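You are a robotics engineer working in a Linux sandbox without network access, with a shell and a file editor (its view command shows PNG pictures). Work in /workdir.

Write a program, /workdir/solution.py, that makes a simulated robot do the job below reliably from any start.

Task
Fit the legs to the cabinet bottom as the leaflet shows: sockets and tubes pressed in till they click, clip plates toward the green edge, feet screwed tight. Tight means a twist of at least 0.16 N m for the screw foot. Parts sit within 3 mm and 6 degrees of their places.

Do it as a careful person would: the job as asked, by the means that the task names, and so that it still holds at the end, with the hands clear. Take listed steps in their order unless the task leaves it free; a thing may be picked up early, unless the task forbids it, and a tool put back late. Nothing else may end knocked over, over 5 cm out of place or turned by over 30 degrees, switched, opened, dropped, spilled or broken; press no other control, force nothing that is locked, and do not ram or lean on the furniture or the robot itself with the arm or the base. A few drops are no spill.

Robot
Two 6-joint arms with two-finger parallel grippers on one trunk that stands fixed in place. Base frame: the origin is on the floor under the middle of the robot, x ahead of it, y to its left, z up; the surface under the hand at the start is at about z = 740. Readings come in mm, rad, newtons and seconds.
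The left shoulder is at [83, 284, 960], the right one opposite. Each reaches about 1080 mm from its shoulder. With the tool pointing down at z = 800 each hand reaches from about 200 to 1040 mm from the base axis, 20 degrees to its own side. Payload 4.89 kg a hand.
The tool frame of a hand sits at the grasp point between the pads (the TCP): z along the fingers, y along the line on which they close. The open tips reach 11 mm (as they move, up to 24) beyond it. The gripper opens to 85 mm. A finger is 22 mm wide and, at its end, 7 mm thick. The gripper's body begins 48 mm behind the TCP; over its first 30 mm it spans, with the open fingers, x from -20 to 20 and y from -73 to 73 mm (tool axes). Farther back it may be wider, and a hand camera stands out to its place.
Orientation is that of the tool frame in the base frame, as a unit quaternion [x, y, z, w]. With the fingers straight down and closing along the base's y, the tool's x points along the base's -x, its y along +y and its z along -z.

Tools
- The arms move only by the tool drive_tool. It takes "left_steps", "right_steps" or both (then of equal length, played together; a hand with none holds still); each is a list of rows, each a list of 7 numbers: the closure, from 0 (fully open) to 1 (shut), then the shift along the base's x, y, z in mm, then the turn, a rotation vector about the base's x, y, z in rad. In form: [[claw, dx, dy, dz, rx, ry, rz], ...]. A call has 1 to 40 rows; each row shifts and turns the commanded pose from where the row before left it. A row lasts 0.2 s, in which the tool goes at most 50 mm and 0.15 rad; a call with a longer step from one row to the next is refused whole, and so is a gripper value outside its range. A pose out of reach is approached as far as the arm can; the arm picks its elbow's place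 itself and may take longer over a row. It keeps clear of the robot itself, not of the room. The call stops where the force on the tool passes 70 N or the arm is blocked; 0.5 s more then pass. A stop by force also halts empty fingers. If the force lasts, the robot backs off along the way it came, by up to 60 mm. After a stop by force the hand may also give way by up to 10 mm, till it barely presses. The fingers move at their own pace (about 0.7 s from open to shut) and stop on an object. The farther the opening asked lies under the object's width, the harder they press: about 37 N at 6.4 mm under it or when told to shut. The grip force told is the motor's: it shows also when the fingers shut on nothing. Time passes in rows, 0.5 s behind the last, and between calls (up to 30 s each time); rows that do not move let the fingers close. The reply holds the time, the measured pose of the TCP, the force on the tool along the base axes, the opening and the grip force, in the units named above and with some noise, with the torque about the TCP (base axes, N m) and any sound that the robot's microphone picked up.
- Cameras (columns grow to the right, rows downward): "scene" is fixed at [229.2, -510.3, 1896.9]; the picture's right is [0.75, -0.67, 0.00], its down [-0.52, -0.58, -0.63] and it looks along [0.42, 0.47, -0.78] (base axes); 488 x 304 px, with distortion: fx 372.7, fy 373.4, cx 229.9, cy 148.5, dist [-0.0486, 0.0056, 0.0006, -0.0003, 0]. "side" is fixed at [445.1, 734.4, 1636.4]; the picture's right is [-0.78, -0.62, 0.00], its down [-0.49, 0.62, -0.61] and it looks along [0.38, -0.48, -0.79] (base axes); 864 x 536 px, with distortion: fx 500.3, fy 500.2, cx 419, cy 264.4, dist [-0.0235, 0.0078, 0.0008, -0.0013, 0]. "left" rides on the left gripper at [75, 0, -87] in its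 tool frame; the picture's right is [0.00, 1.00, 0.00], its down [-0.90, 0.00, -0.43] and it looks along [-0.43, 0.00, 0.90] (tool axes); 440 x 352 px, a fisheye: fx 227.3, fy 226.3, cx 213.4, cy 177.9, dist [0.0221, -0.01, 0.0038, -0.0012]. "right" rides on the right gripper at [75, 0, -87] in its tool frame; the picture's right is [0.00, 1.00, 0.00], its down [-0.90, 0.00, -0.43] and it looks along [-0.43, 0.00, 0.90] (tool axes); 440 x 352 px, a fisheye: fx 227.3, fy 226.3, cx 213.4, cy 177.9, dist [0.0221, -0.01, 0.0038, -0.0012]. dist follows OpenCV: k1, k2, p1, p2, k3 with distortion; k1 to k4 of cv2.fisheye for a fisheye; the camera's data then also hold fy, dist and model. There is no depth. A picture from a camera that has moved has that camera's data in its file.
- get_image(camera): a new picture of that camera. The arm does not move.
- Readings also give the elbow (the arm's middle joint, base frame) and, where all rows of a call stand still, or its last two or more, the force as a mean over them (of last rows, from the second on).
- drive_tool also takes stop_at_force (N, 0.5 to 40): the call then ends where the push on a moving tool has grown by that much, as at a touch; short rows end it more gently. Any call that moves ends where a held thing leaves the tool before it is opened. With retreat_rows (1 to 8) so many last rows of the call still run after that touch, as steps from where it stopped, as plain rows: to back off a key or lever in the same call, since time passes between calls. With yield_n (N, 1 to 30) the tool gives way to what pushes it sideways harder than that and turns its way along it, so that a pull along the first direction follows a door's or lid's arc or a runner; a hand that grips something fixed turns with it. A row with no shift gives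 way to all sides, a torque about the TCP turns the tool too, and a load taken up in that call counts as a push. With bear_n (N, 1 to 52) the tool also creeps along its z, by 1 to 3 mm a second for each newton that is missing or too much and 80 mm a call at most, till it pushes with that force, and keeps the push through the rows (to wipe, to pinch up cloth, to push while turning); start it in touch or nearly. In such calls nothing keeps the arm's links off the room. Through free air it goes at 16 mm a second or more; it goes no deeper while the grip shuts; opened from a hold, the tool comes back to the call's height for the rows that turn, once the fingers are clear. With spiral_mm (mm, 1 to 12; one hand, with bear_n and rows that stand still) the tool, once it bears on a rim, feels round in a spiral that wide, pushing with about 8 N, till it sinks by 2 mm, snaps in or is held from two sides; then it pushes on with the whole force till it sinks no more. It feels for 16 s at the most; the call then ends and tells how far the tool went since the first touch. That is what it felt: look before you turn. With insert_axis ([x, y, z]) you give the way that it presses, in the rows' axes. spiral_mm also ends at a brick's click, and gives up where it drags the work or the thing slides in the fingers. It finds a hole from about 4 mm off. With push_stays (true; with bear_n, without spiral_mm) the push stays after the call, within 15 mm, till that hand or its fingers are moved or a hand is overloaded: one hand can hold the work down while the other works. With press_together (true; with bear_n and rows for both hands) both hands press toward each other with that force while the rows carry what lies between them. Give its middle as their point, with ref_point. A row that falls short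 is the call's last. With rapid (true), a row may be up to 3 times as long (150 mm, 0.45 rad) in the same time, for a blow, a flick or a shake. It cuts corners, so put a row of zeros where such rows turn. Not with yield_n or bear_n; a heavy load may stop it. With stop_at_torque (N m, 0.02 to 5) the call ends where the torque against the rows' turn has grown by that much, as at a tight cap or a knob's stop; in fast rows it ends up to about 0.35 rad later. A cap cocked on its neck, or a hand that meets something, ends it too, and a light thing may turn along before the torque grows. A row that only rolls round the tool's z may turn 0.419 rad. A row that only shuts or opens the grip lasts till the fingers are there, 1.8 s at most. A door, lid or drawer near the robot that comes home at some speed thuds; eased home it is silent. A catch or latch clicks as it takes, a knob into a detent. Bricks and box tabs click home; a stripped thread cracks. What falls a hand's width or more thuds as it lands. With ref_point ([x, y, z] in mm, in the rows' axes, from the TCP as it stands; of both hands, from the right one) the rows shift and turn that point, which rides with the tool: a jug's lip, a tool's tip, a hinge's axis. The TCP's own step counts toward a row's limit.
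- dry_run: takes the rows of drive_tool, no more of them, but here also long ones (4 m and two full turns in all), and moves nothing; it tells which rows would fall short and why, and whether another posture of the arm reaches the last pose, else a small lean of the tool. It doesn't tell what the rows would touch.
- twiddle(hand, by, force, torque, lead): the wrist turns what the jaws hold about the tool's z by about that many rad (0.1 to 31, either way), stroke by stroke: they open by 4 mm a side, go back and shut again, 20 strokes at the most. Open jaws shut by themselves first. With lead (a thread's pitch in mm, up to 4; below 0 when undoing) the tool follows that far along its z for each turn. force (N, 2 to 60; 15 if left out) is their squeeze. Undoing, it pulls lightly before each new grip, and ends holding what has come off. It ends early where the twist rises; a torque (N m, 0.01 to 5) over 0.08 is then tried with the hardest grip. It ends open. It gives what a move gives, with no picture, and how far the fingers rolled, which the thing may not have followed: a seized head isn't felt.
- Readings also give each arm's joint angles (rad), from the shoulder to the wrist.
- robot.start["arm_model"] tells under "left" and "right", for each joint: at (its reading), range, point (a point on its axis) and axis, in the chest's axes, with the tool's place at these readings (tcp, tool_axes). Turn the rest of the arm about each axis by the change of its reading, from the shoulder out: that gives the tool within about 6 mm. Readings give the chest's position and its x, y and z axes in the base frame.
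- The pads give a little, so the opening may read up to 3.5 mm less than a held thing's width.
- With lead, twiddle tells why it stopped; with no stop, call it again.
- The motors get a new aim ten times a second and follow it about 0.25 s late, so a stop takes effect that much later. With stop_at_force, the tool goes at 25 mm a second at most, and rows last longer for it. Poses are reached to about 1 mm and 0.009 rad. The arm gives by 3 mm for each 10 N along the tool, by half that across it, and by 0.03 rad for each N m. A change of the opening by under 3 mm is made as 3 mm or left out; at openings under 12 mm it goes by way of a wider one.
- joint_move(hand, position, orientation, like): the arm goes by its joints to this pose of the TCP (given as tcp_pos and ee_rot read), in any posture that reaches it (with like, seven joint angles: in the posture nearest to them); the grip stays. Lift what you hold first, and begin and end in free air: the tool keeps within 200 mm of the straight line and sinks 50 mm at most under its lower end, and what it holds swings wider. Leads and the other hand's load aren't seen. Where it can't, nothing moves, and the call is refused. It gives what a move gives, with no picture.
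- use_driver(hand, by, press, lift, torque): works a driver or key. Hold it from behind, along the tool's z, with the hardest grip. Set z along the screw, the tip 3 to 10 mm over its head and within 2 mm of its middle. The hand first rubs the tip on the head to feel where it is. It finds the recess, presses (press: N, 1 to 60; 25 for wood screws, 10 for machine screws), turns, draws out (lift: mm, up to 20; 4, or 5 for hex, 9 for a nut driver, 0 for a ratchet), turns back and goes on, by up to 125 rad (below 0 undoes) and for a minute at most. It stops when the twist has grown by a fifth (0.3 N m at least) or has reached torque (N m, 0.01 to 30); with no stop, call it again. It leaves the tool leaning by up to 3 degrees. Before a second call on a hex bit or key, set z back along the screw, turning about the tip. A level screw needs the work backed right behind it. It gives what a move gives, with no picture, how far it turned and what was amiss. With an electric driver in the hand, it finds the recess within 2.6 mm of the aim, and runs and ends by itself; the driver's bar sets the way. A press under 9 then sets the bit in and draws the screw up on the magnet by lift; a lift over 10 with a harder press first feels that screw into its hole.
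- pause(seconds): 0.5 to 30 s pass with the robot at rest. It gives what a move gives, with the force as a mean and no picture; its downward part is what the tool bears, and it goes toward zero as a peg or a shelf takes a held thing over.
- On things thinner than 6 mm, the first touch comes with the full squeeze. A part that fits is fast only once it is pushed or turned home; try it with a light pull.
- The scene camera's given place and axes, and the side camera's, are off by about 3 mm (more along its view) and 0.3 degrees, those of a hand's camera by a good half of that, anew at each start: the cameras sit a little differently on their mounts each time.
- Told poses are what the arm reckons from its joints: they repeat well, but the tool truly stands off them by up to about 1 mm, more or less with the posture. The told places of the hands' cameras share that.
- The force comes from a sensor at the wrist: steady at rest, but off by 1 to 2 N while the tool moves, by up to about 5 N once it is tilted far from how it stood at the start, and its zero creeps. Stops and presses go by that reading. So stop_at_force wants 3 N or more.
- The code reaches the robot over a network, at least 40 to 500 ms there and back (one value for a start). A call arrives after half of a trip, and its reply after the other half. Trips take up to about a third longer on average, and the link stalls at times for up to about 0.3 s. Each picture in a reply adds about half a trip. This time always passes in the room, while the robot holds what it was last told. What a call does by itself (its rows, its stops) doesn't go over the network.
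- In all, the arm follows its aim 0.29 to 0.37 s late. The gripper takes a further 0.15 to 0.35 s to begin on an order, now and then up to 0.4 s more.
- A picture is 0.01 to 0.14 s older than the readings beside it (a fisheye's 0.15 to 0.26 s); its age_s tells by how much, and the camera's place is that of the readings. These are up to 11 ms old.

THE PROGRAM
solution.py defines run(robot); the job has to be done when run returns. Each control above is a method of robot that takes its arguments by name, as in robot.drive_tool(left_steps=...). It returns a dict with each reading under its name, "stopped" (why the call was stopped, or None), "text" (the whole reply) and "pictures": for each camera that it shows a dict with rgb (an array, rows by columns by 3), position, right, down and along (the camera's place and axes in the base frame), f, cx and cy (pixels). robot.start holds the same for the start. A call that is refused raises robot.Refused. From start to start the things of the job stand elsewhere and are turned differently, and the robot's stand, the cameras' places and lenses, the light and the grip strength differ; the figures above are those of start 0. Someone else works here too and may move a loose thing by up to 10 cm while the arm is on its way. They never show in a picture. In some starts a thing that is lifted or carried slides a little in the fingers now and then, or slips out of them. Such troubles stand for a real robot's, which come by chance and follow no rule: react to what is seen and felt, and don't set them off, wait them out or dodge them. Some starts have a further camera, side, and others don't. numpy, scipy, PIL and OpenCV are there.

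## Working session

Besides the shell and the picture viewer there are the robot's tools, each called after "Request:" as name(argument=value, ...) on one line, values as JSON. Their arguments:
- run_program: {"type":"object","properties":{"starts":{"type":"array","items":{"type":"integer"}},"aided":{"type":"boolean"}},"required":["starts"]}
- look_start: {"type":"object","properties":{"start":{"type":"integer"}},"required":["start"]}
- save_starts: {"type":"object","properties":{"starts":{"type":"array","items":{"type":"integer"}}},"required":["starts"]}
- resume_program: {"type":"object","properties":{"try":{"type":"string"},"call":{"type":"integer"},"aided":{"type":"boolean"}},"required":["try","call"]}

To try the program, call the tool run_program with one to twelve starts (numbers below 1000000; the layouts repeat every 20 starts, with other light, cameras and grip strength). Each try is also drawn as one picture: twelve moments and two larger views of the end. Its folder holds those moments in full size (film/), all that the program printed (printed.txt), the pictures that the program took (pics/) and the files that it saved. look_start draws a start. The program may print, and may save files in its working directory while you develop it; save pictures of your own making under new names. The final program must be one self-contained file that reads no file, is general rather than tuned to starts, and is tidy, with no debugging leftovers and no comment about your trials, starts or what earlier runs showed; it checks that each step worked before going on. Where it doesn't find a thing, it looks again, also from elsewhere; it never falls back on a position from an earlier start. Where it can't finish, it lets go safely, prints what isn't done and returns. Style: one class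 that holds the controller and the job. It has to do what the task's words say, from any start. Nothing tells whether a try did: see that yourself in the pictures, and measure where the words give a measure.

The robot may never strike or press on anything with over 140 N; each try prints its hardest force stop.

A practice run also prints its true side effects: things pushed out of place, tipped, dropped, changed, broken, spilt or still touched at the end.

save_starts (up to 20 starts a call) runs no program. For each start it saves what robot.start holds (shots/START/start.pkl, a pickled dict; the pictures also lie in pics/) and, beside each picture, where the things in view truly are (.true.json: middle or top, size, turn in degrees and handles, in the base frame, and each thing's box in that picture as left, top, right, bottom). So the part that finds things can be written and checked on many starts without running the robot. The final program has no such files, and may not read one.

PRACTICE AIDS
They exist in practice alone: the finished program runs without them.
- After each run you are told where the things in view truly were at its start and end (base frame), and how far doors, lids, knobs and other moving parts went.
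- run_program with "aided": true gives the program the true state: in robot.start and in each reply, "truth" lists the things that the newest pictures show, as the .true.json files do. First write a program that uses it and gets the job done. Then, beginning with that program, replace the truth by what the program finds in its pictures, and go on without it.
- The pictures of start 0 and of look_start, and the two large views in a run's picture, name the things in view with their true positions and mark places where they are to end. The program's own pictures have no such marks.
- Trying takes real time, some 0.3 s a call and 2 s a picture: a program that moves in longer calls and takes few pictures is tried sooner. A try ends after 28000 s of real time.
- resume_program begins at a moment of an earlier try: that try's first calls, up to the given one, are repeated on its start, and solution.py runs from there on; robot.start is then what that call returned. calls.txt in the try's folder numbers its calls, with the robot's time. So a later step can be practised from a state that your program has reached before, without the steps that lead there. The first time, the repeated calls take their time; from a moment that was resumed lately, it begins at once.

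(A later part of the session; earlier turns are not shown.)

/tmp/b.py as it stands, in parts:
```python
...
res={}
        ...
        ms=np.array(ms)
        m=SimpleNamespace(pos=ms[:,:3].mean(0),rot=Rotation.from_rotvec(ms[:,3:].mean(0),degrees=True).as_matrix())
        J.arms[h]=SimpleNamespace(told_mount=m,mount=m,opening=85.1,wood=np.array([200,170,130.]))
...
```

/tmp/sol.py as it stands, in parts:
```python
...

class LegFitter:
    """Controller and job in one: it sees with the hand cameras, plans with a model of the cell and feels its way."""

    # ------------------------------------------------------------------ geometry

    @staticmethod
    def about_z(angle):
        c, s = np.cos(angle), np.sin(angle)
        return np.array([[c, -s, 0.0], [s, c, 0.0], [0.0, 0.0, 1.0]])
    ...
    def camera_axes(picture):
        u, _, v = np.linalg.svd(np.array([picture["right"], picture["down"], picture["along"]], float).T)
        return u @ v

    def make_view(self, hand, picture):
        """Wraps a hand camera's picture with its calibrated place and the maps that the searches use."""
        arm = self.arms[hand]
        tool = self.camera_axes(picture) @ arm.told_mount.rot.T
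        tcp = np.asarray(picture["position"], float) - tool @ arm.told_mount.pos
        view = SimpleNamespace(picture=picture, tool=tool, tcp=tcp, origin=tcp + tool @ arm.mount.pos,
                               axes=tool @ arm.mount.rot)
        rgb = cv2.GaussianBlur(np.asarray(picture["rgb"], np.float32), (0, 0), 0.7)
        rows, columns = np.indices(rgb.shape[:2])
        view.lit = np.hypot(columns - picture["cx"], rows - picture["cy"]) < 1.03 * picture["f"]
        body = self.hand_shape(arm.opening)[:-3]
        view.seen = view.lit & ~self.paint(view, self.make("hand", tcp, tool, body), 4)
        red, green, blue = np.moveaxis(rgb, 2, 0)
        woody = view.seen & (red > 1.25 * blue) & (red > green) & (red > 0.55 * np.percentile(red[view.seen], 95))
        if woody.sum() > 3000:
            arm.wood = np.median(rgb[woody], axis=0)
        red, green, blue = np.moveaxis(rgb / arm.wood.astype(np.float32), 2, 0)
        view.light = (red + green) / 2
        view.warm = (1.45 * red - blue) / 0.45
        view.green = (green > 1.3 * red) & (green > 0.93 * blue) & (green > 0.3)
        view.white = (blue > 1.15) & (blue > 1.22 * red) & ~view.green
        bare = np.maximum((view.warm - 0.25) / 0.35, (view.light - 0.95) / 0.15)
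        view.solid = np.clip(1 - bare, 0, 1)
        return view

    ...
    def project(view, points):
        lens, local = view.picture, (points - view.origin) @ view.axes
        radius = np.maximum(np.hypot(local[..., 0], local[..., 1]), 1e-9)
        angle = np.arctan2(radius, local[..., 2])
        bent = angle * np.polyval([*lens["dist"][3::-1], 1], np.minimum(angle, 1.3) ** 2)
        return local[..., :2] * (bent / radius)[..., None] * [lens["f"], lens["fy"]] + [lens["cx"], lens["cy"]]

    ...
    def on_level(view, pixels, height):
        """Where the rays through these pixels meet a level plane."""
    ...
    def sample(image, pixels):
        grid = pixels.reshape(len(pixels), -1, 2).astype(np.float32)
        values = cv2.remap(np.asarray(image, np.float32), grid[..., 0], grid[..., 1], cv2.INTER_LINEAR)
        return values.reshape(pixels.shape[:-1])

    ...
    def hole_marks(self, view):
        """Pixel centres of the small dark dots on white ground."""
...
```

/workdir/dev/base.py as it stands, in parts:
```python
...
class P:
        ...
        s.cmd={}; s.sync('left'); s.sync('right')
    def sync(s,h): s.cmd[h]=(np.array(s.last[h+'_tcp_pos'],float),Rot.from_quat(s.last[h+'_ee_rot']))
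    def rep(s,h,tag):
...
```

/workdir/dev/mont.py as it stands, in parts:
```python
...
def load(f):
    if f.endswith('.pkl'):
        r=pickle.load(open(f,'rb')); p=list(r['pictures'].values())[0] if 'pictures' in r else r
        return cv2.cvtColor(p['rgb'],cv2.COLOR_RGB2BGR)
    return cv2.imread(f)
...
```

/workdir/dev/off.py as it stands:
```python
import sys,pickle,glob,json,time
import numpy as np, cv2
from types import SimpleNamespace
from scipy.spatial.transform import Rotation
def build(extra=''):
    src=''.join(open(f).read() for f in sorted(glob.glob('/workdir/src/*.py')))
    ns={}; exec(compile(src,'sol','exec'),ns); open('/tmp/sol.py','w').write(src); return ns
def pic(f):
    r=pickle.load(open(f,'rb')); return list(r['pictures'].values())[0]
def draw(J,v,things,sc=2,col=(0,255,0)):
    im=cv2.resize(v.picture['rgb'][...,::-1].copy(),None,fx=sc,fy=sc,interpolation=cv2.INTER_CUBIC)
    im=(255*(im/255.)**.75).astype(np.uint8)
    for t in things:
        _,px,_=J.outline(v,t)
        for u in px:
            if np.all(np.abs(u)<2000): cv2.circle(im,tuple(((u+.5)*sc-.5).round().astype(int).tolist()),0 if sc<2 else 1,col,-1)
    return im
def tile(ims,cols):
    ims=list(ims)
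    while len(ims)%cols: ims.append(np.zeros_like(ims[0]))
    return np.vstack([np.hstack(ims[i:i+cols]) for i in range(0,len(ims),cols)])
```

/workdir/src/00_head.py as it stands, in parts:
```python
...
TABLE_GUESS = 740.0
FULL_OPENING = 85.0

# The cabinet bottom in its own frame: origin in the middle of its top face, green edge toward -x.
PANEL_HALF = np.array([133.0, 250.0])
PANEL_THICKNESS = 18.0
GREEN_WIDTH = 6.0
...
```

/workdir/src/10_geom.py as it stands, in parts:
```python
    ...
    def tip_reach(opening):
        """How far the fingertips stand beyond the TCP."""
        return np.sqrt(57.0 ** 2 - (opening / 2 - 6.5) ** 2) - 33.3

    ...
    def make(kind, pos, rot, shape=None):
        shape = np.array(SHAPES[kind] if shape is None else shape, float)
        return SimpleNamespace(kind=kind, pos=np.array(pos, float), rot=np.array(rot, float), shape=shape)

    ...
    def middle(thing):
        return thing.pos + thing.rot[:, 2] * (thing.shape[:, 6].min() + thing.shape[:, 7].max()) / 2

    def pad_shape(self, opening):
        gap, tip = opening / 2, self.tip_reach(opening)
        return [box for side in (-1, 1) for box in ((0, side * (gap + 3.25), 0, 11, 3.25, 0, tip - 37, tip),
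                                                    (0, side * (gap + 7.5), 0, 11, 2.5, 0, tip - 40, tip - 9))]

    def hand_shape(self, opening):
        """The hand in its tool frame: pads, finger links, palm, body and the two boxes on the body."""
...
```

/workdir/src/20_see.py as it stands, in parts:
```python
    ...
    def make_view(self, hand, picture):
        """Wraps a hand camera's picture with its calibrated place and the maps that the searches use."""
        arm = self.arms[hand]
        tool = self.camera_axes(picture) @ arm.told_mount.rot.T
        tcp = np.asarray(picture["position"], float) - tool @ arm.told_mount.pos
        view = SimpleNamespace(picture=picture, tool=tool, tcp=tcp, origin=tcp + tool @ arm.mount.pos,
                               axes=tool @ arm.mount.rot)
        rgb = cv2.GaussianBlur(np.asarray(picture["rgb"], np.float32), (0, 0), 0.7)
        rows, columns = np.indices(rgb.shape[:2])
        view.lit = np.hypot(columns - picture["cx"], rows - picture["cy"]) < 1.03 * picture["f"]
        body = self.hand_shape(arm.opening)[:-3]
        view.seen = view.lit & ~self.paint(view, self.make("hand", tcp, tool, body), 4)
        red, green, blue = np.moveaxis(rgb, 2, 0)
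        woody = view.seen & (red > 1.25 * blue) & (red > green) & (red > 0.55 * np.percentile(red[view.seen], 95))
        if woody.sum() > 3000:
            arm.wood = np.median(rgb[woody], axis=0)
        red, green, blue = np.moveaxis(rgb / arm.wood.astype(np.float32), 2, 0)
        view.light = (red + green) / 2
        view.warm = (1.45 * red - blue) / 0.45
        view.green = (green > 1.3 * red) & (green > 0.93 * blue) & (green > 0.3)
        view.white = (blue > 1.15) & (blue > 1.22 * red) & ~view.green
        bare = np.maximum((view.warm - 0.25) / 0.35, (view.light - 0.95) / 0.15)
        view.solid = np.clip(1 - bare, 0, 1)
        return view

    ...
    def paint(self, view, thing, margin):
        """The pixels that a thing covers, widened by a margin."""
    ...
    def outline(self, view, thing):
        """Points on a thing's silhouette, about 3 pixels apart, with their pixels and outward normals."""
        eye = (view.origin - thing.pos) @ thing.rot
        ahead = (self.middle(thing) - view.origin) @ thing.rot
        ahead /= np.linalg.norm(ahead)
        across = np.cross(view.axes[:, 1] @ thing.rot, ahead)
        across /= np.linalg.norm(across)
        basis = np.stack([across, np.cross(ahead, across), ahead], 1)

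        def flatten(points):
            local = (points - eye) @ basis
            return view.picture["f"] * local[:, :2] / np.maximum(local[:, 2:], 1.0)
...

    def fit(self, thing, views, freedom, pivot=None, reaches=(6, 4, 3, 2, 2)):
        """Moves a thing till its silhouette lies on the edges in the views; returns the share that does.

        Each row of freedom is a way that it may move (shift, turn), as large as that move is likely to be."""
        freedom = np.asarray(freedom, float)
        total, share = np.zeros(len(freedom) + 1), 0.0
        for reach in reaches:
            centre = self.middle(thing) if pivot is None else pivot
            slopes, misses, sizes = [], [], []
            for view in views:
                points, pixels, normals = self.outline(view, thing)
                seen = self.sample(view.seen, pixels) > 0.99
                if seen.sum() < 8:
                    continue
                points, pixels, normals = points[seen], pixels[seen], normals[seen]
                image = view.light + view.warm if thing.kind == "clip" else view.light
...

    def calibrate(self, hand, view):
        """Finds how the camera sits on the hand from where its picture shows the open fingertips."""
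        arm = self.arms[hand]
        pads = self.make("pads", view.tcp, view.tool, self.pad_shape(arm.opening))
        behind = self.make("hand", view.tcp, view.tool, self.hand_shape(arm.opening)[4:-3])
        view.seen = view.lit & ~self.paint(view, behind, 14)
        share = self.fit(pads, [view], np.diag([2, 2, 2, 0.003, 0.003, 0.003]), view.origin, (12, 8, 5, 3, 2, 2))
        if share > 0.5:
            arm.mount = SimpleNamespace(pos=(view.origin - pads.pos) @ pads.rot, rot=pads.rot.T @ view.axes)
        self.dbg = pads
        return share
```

```bash
cd /workdir; cat > /tmp/c.py <<'E'
import sys; sys.path.insert(0,'dev')
from off import *
ns=build(); L=ns['LegFitter']
N=np.array([[0,1,0],[-.9033,0,-.429],[-.429,0,.9033]]).T
for s in (1,2,3,9,13):
    s0=pickle.load(open(f'shots/{s}/start.pkl','rb'))
    for h in ('left','right'):
        o=[]
        for i in range(-1,5):
            if i<0: st=s0;p=s0['pictures'][h]
            else:
                r=pickle.load(open(f'runs/009_start{s}/{h}{i}.pkl','rb')); st=r['state']; p=r['pictures'][h]
            R=Rotation.from_quat(st[h+'_ee_rot']).as_matrix()
            o.append(str(np.round(p['position']-np.array(st[h+'_tcp_pos'])-R@[75,0,-87],1))+str(np.round(Rotation.from_matrix(L.camera_axes(p)@(R@N).T).as_rotvec(degrees=True),1)+0))
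        print(s,h[0],' '.join(o).replace('  ',' ').replace('[ ','['))
print(st['text'])
E
python3 /tmp/c.py
```

```text
1 l [0.9 -0.3 0. ][0.1 0. 0. ] [0.9 -0.2 0.1][0. 0. 0.] [1.1 -0.2 0. ][0.1 0. 0. ] [1. -0.3 0.1][0.2 0. -0.1] [1.2 -0.  0.2][0.  0.1 -0.1] [1.1 -0.2 -0.2][0.  0. -0.1]
1 r [-0.6 -0.2 1.4][0.1 0. 0. ] [-0.4 -0.2 1.3][0. 0. 0.] [-0.4 -0.4 1.2][0.1 0. 0. ] [-0.3 -0.2 1.1][0. 0.2 0. ] [-0.5 -0.1 1.3][0.1 -0.1 -0.1] [-0.4 -0.4 1.1][0.2 0.1 0. ]
2 l [0.6 -0.7 0. ][-0.1 -0.1 0.1] [0.6 -0.6 0. ][0. -0.1 0. ] [0.7 -0.9 -0.2][-0.1 -0.1 0. ] [0.8 -0.9 0.1][0.  0. -0.1] [0.4 -0.9 -0.2][0. -0.2 0. ] [0.6 -0.8 0.3][0. -0.1 0.1]
2 r [-0.2 0.1 1.3][0. -0.2 0. ] [-0.7 0.  0.9][0. -0.2 0. ] [-0.6 0.2 1.1][0. -0.1 0. ] [-0.5 0.5 1.3][0. -0.1 0. ] [-0.3 0.4 1.3][-0.1 -0.1 0. ] [-0.9 0.4 1. ][0.  0. -0.1]
3 l [-0.6 -0.8 -0.3][0. -0.1 0. ] [-0.7 -0.8 0.2][0. -0.1 0. ] [-0.7 -1.1 0. ][0. -0.1 0. ] [-0.8 -0.9 -0.1][0.1 -0.1 0. ] [-0.7 -1. -0.3][0. -0.1 0.1] [-0.4 -0.6 -0.3][-0.2 -0.1 0. ]
3 r [-0.2 0.6 1.7][0. -0.1 0. ] [-0.3 0.3 1.3][0. -0.2 -0.1] [-0.3 0.5 1.3][0. -0.2 0. ] [-0.1 0.4 1.3][-0.1 0.  0. ] [-0.3 0.4 1.1][0.1 -0.2 0.1] [0.4 0.6 1.3][0. 0.1 0. ]
9 l [-0.2 0.6 0.2][0. -0.1 0. ] [-0.3 0.7 0.2][0. 0. 0.] [-0.3 0.7 -0.1][0. -0.2 0. ] [0.1 0.7 0. ][0.2 0. 0. ] [-0.2 0.9 0.2][0. -0.1 0. ] [-0.2 0.9 0.2][-0.1 0.  0. ]
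9 r [0.3 -0.5 0.9][0. -0.1 0. ] [-0.2 -0.5 0.8][0. -0.1 0. ] [0. -0.3 0.9][0. -0.2 0. ] [-0.2 -0.3 0.8][0. -0.1 0. ] [0.1 -0.7 0.8][0.1 -0.1 0. ] [-0.1 -0.4 1. ][0.1 0. 0. ]
13 l [0.1 0.9 0.3][0. -0.1 0.1] [0.2 1. 0.1][0. -0.1 0.1] [0. 0.9 0. ][0. -0.1 0.1] [0.1 1.1 -0.4][0.2 0. 0.1] [0. 1. 0.1][0. -0.1 0.1] [0.1 0.9 0. ][0. 0. 0.1]
13 r [-0.1 -0.3 1.2][0. -0.1 0.1] [-0.1 -0.2 0.8][0. -0.1 0.1] [-0. -0.6 1.2][0.1 -0.1 0.1] [-0.2 -0.5 1.3][0. -0.1 0.2] [0. -0.3 1. ][0. -0.1 0.1] [0.1 -0.2 1. ][0.1 0. 0.1]
time_s: 38.1
left_tcp_pos: [520.3, 451.3, 1050.3]
left_ee_rot: [0.001, 1.0, -0.002, 0.0]
left_contact_force: [-0.3, 0.1, 0.4]
left_mean force: [-0.41, 0.01, 0.56]
left_ft_torque: [0.0, -0.04, 0.0]
left_width: 85.1
left_gripper_force: 0.2
left_joint angles: [-0.365, -0.094, 0.0, 1.899, 1.803, 1.567, -0.367]
left_elbow: [25.0, 398.8, 1382.9]
right_tcp_pos: [819.8, -171.1, 989.8]
right_ee_rot: [-0.707, 0.708, -0.001, 0.001]
right_contact_force: [-0.3, 0.2, 0.3]
right_mean force: [-0.35, 0.14, 0.36]
right_ft_torque: [-0.03, -0.04, 0.01]
right_width: 85.1
right_gripper_force: 0.1
right_joint angles: [0.148, 0.773, 0.0, 0.88, 1.656, 1.571, -1.421]
right_elbow: [353.2, -368.9, 1263.9]
right joints allow a turn about the tool's z of: [4.363, -1.571]
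chest position: [-0.1, -0.0, 960.0]
chest axes: [[1.0, 0.0, 0.0], [0.0, 1.0, 0.0], [0.0, 0.0, 1.0]]
```

```bash
cd /workdir; python3 - <<'E'
s=open('/tmp/b.py').read()
s=s.replace("m=SimpleNamespace(pos=ms[:,:3].mean(0),rot=Rotation.from_rotvec(ms[:,3:].mean(0),degrees=True).as_matrix())","m=SimpleNamespace(pos=np.array([75,0,-87.]),rot=J.camera_axes(dict(right=[0,1,0],down=[-.9,0,-.43],along=[-.43,0,.9])))")
s=s.replace("        print(s,h[0]","        if 0: print(s,h[0]")
s+='''
X=np.array([r[1] for r in res.values()]); print(X.mean(0).round(3),X.std(0).round(3))
acc=[0,0]
for (s,h),(m,x) in res.items():
    J.arms[h]=SimpleNamespace(told_mount=m,mount=SimpleNamespace(pos=m.pos+x[:3],rot=Rotation.from_rotvec(x[3:6]).as_matrix()@m.rot),opening=85.1,wood=np.array([200,170,130.]))
    for i in (0,4):
      v=J.make_view(h,pic(f'runs/009_start{s}/{h}{i}.pkl'))
      for sg in (-1,1):
        a,b=np.meshgrid(np.arange(-20,25,.08),np.arange(15,-45,-.08))
        for k,P in enumerate((np.stack([a,0*a+sg*42.55,b],-1),np.stack([0*a+11,sg*(50+a),b],-1))):
            acc[k]=acc[k]+J.sample(np.minimum(v.light,.8),J.project(v,P@v.tool.T+v.tcp))
o=[]
for k in (0,1):
    im=cv2.cvtColor((255*(acc[k]/acc[k].max())**.7).astype(np.uint8),cv2.COLOR_GRAY2BGR)
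    for u in range(-20,25,5): cv2.line(im,(int((u+20)/.08),0),(int((u+20)/.08),749),(0,160,160),1); cv2.putText(im,str(u+50*k),(int((u+20)/.08)+2,10),0,.4,(0,0,255))
    for u in range(15,-45,-5): cv2.line(im,(0,int((15-u)/.08)),(562,int((15-u)/.08)),(0,160,160),1); cv2.putText(im,str(u),(0,int((15-u)/.08)-2),0,.4,(0,0,255))
    o.append(im)
cv2.imwrite('/tmp/m.png',np.hstack(o))
'''
open('/tmp/b2.py','w').write(s)
E
python3 /tmp/b2.py
```

```text
[-0.185  0.552 -0.402  0.    -0.    -0.    -0.126  0.167  0.058] [1.393 1.068 1.926 0.002 0.002 0.002 0.622 0.685 0.156]
```

View /tmp/m.png

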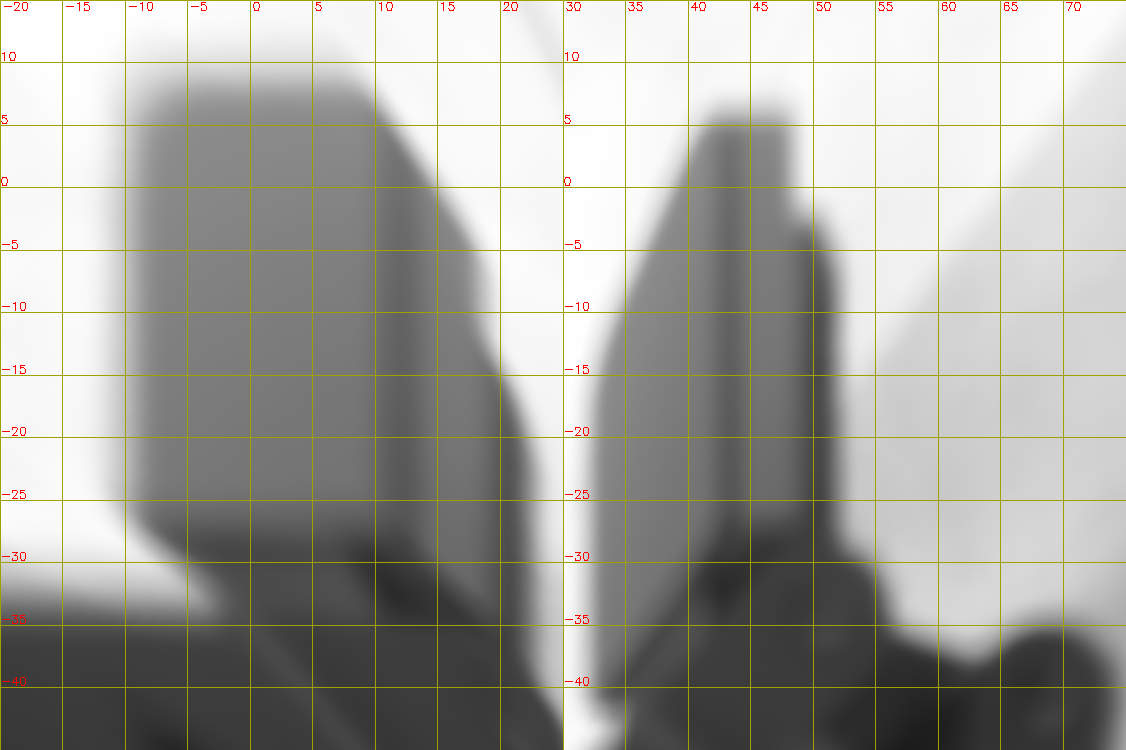

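```bash
cd /workdir; python3 - <<'E'
s=open('src/10_geom.py').read()
i=s.index('    def pad_shape')
s=s[:i]+'''    def jaws(self, tcp, tool, opening):
        """The gripper as its camera sees it, extruded along the closing line: four boxes of fingertips, then links."""
        gap, tip = opening / 2, self.tip_reach(opening)
        half = [(tip - PP[0] - 17, PP[1] - PP[2], 17 - PP[2], PP[2], gap + PP[3], gap + PP[4]),
                (tip - PP[5] - 14, PP[6] - 3, 11, 3, gap + 5, gap + PP[7]),
                (tip - 46, 11, 7, 0, gap, gap + 15), (-74, 12, 27, 0, gap + 8, 56 + 0.22 * opening)]
        half += [(z, 19, 5, 0, y - 6, y + 8) for z, y in np.linspace([tip - 52, gap + 3], [-72, 14], 4)]
        half += [(-70, 20, 21, 0, 0, 30)]
        shape = [(0, z, 0, wide, long, radius, *sorted((side * inner, side * outer)))
                 for z, wide, long, radius, inner, outer in half for side in (-1, 1)]
        return self.make("jaws", tcp, tool[:, [0, 2, 1]] * [1, 1, -1], shape)

'''
open('src/10_geom.py','w').write(s)
s=open('src/20_see.py').read()
s=s.replace('''        tool = self.camera_axes(picture) @ arm.told_mount.rot.T
        tcp = np.asarray(picture["position"], float) - tool @ arm.told_mount.pos
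''','''        tool = self.camera_axes(picture) @ self.camera_axes(CAMERA_MOUNT).T
        tcp = np.asarray(picture["position"], float) - tool @ CAMERA_MOUNT["position"]
''')
s=s.replace('''        body = self.hand_shape(arm.opening)[:-3]
        view.seen = view.lit & ~self.paint(view, self.make("hand", tcp, tool, body), 4)
''','''        view.seen = view.lit & ~self.paint(view, self.jaws(tcp, tool, arm.opening), 4)
''')
s=s.replace('1.03 * picture["f"]','1.07 * picture["f"]')
i=s.index('    def calibrate')
s=s[:i]+'''    def calibrate(self, hand, views):
        """Finds how the camera sits on the hand from where its pictures show the open fingertips."""
        arm, first = self.arms[hand], views[0]
        tips, links = (self.jaws(first.tcp, first.tool, arm.opening) for _ in range(2))
        tips.shape, links.shape = tips.shape[:4], links.shape[4:]
        seen = first.lit & ~self.paint(first, links, 10)
        stack = [SimpleNamespace(**{**vars(first), "seen": seen, "light": view.light}) for view in views]
        share = self.fit(tips, stack, 2.0 * np.eye(6)[:3], (12, 8, 5, 3, 2, 2))
        if share > 0.4:
            arm.mount = SimpleNamespace(pos=(first.origin - tips.pos) @ first.tool, rot=arm.mount.rot)
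        self.dbg = tips, stack[0]
        return share

'''
s=s.replace("def fit(self, thing, views, freedom, pivot=None, reaches","def fit(self, thing, views, freedom, reaches").replace("self.middle(thing) if pivot is None else pivot","self.middle(thing)")
open('src/20_see.py','w').write(s)
s=open('src/00_head.py').read()
s=s.replace('FULL_OPENING = 85.0\n','''FULL_OPENING = 85.0
CAMERA_MOUNT = {"position": (75, 0, -87), "right": (0, 1, 0), "down": (-0.9, 0, -0.43), "along": (-0.43, 0, 0.9)}
EDGE_BIAS = 0.4
PP = [2.4, 10.7, 3, 0, 6.3, 12, 10, 9.7]
''')
open('src/00_head.py','w').write(s)
E
cat >> dev/off.py <<'E'
def blank(ns):
    L=ns['LegFitter']; J=L.__new__(L)
    J.arms={h:SimpleNamespace(mount=SimpleNamespace(pos=np.array([75,0,-87.]),rot=J.camera_axes(ns['CAMERA_MOUNT'])),opening=85.1,wood=np.array([200,170,130.])) for h in ('left','right')}
    return J
SV=(1,2,3,6,8,9,12,13,15,16,19)
E
cat > /tmp/a.py <<'E'
import sys; sys.path.insert(0,'dev')
from off import *
from scipy.optimize import minimize
ns=build(); res=pickle.load(open('/tmp/cal.pkl','rb')); J=blank(ns)
V={k:[J.make_view(k[1],pic(f'runs/009_start{k[0]}/{k[1]}{i}.pkl')) for i in (0,1,4)] for k in res}
def ev(keys,n=3):
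    D=[];S=[]
    for k in keys:
        J2=blank(ns); S.append(J2.calibrate(k[1],V[k][:n])); m,x=res[k]
        # hole-based mount expressed as the shift that it makes at the fingertips
        Rm=Rotation.from_rotvec(x[3:6]).as_matrix(); tip=np.array([0,0,-5.]); ref=tip-Rm.T@(tip-m.pos-x[:3])
        D.append(J2.arms[k[1]].mount.pos-ref)
    return np.array(D),np.array(S),J2
keys=list(res)
def cost(p):
    ns['PP'][:]=p; D,S,_=ev(keys[::3],1); return -S.mean()+.03*np.sum((D.mean(0)*[1,1,.6])**2)
p=np.array(ns['PP'],float); best=cost(p)
for st in (.6,.3,.15):
    for rep in range(2):
        for i in range(8):
            for sg in (1,-1):
                q=p.copy(); q[i]+=sg*st; c=cost(q)
                if c<best: p,best=q,c; break
    print(p.round(2),best)
ns['PP'][:]=p; D,S,J2=ev(keys); print(D.mean(0).round(2),D.std(0).round(2),S.round(2))
t,v=J2.dbg; a=draw(J2,v,[t]); a[cv2.resize(v.seen.astype(np.uint8),None,fx=2,fy=2)==0]//=2; ims=[a]
for f,w in (('002_start0/ov0',85.1),('004_start0/sock_lo',42),('005_start0/tube_lo',33.3),('006_start0/foot_hi',55.7),('006_start0/clip_hi',44.2)):
    J.arms['left'].opening=w; J.arms['left'].mount.pos=np.array([75,2.5,-87.]); v=J.make_view('left',pic(f'runs/{f}.pkl')); a=draw(J,v,[]); a=(255*(a/255.)**.7).astype(np.uint8)
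    c,_=cv2.findContours(cv2.resize(v.seen.astype(np.uint8),None,fx=2,fy=2),cv2.RETR_LIST,cv2.CHAIN_APPROX_NONE); cv2.drawContours(a,c,-1,(0,255,0),1); ims.append(a)
cv2.imwrite('/tmp/m.png',cv2.resize(tile(ims,3),None,fx=.7,fy=.7,interpolation=cv2.INTER_AREA))
E
time python3 /tmp/a.py
```

```text
[ 1.8 10.1  3.6  0.   5.7 12.6 10.   9.7] -0.7749653055306839
[ 1.8 10.1  3.6  0.   6.  12.3 10.   9.7] -0.7855579342001482
[ 1.95 10.25  3.75 -0.15  6.15 12.3  10.   10.  ] -0.7974164793598308
[-0.41 -0.56 -0.33] [0.21 0.2  0.85] [0.84 0.83 0.9  0.85 0.89 0.86 0.86 0.88 0.87 0.82 0.83 0.84 0.85 0.8
 0.85 0.87 0.86 0.85 0.86 0.71 0.85 0.86]Traceback (most recent call last):
  File "/tmp/a.py", line 28, in <module>
    J.arms['left'].opening=w; J.arms['left'].mount.pos=np.array([75,2.5,-87.]); v=J.make_view('left',pic(f'runs/{f}.pkl')); a=draw(J,v,[]); a=(255*(a/255.)**.7).astype(np.uint8)
                                                                                                     ~~~^^^^^^^^^^^^^^^^^
  File "/workdir/dev/off.py", line 9, in pic
    r=pickle.load(open(f,'rb')); return list(r['pictures'].values())[0]
                  ~~~~^^^^^^^^
FileNotFoundError: [Errno 2] No such file or directory: 'runs/004_start0/sock_lo.pkl'

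real	0m9.466s
user	0m8.566s
sys	0m0.311s
```

View /tmp/m.png

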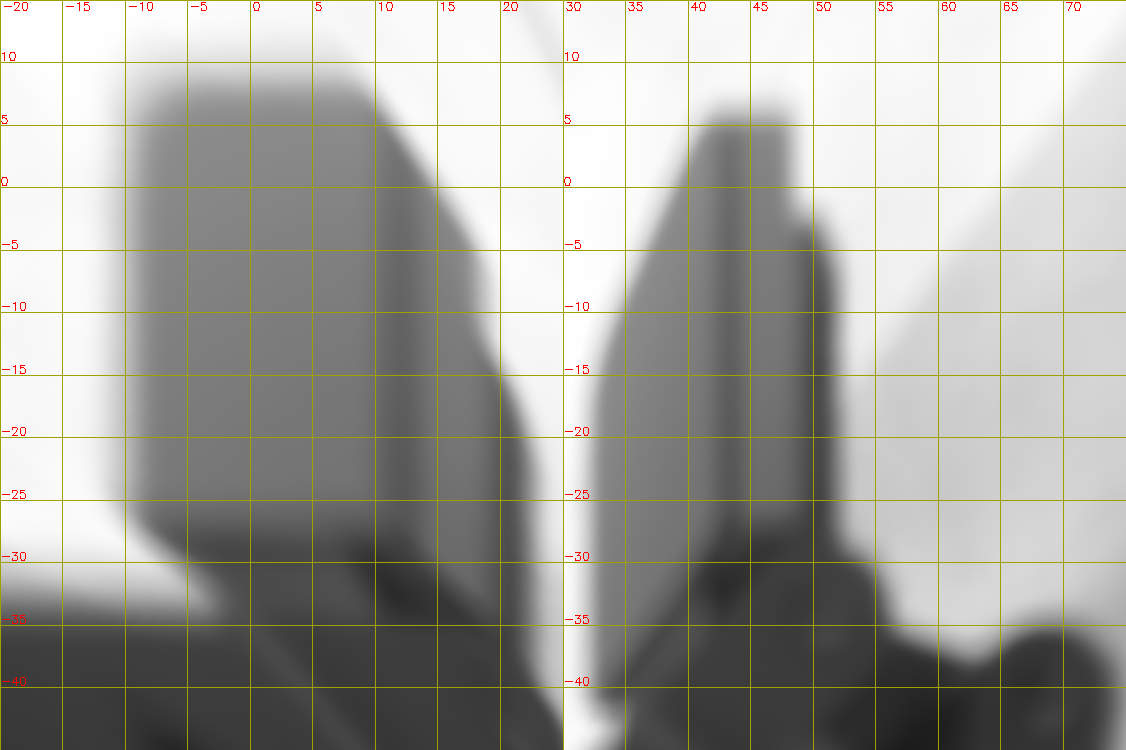

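```bash
cd /workdir; ls runs/004_start0/*.pkl runs/005_start0/*.pkl | tr '\n' ' '; cat > /tmp/b3.py <<'E'
import sys; sys.path.insert(0,'dev')
from off import *
from scipy.optimize import least_squares
ns=build(); ns['PP'][:]=[2,10.3,3.7,-.1,6.2,12.3,10,10]
H=np.array([[x+a,y+b,758.] for x in (713,877) for y in (365,-15) for a,b in ns['PEG_PATTERN']])
for off in ((0,0),(-.5,-.5),(.5,.5),(-.5,.5),(.5,-.5)):
  X=[];D=[];C=[];F=[]
  for s in SV:
    for h in ('left','right'):
        J=blank(ns); m=J.arms[h].mount; obs=[]; vs=[]
        for i in range(5):
            p=pic(f'runs/009_start{s}/{h}{i}.pkl'); p['cx']+=off[0]; p['cy']+=off[1]
            v=J.make_view(h,p); vs.append(v); mk=J.hole_marks(v); P=J.on_level(v,mk,758)
            d=np.linalg.norm(P[:,None]-H,axis=2); k=d.min(1)<8
            obs.append((v,mk[k],H[d.argmin(1)[k]]))
        J.calibrate(h,[vs[0],vs[1],vs[4]]); fm=J.arms[h].mount.pos
        def f(x):
            o=[]
            for v,mk,P in obs:
                v.origin=v.tcp+v.tool@(m.pos+x[:3]); v.axes=v.tool@Rotation.from_rotvec(x[3:6]).as_matrix()@m.rot
                o.append((J.project(v,P+x[6:9])-mk).ravel()/.12)
            return np.r_[np.concatenate(o),x[:3]/2,x[3:6]/.003,x[6:9]/.6]
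        r=least_squares(f,np.zeros(9),loss='soft_l1'); x=r.x
        Rm=Rotation.from_rotvec(x[3:6]).as_matrix(); tip=np.array([0,0,-5.]); ref=tip-Rm.T@(tip-m.pos-x[:3])
        X.append(x*[1,1,1,57.3,57.3,57.3,1,1,1]); D.append(fm-ref); C.append(r.cost); F.append(fm)
  print(off,np.mean(X,0).round(2),'diff',np.mean(D,0).round(2),np.std(D,0).round(2),'finger mean',np.mean(F,0).round(2),'cost',np.mean(C).round(1))
E
python3 /tmp/b3.py
```

```text
runs/004_start0/sock_hi713.pkl runs/004_start0/sock_in713.pkl runs/004_start0/sock_lo713.pkl runs/004_start0/tube_hi.pkl runs/004_start0/tube_in.pkl runs/004_start0/tube_lo.pkl runs/005_start0/sock_in.pkl runs/005_start0/sock_lo.pkl runs/005_start0/tube_in.pkl runs/005_start0/tube_lo.pkl (0, 0) [-0.19  0.56 -0.61  0.03 -0.03 -0.   -0.14  0.17  0.24] diff [-0.35 -0.56 -0.2 ] [0.22 0.26 0.88] finger mean [ 7.442e+01 -4.000e-02 -8.785e+01] cost 29.1
(-0.5, -0.5) [ 0.05  0.36 -0.48  0.12  0.06  0.03 -0.15  0.17  0.23] diff [-0.52 -0.46 -0.28] [0.23 0.31 0.89] finger mean [ 74.62  -0.32 -87.68] cost 29.7
(0.5, 0.5) [-0.43  0.76 -0.72 -0.06 -0.12 -0.04 -0.13  0.18  0.23] diff [-0.19 -0.67 -0.14] [0.21 0.23 0.89] finger mean [ 74.21   0.24 -88.01] cost 29.6
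(-0.5, 0.5) [-0.45  0.35 -0.71  0.12 -0.11  0.04 -0.12  0.17  0.23] diff [-0.18 -0.45 -0.15] [0.21 0.27 0.86] finger mean [ 74.21  -0.32 -88.01] cost 29.9
(0.5, -0.5) [ 0.06  0.79 -0.49 -0.06  0.06 -0.04 -0.15  0.18  0.24] diff [-0.52 -0.69 -0.28] [0.24 0.28 0.92] finger mean [ 74.63   0.24 -87.69] cost 29.1
```

```bash
cd /workdir; python3 - <<'E'
s=open('src/10_geom.py').read()
s=s.replace('''[(tip - PP[0] - 17, PP[1] - PP[2], 17 - PP[2], PP[2], gap + PP[3], gap + PP[4]),
                (tip - PP[5] - 14, PP[6] - 3, 11, 3, gap + 5, gap + PP[7]),
''','''[(tip - 19, 6.6, 13.3, 3.7, gap - 0.1, gap + 6.2), (tip - 26.3, 7, 11, 3, gap + 5, gap + 10),
''')
open('src/10_geom.py','w').write(s)
s=open('src/00_head.py').read()
s=s.replace('PP = [2.4, 10.7, 3, 0, 6.3, 12, 10, 9.7]\n','')
open('src/00_head.py','w').write(s)
E
cat > /tmp/a.py <<'E'
import sys; sys.path.insert(0,'dev')
from off import *
ns=build(); J=blank(ns)
J.calibrate('left',[J.make_view('left',pic(f'runs/002_start0/ov{i}.pkl')) for i in (0,1,2)]); print(J.arms['left'].mount.pos)
t,v=J.dbg; a=draw(J,v,[t]); a[cv2.resize(v.seen.astype(np.uint8),None,fx=2,fy=2)==0]//=2; ims=[a]
for f,w in (('002_start0/ov0',85.1),('005_start0/sock_lo',42),('005_start0/tube_lo',33.3),('006_start0/foot_hi',55.7),('006_start0/clip_hi',44.2)):
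    J.arms['left'].opening=w; v=J.make_view('left',pic(f'runs/{f}.pkl')); a=draw(J,v,[]); a=(255*(a/255.)**.7).astype(np.uint8)
    c,_=cv2.findContours(cv2.resize(v.seen.astype(np.uint8),None,fx=2,fy=2),cv2.RETR_LIST,cv2.CHAIN_APPROX_NONE); cv2.drawContours(a,c,-1,(0,255,0),1); ims.append(a)
cv2.imwrite('/tmp/m.png',cv2.resize(tile(ims,3),None,fx=.7,fy=.7,interpolation=cv2.INTER_AREA))
E
python3 /tmp/a.py
```

```text
[ 74.9803865    2.64861522 -87.6096311 ]
```

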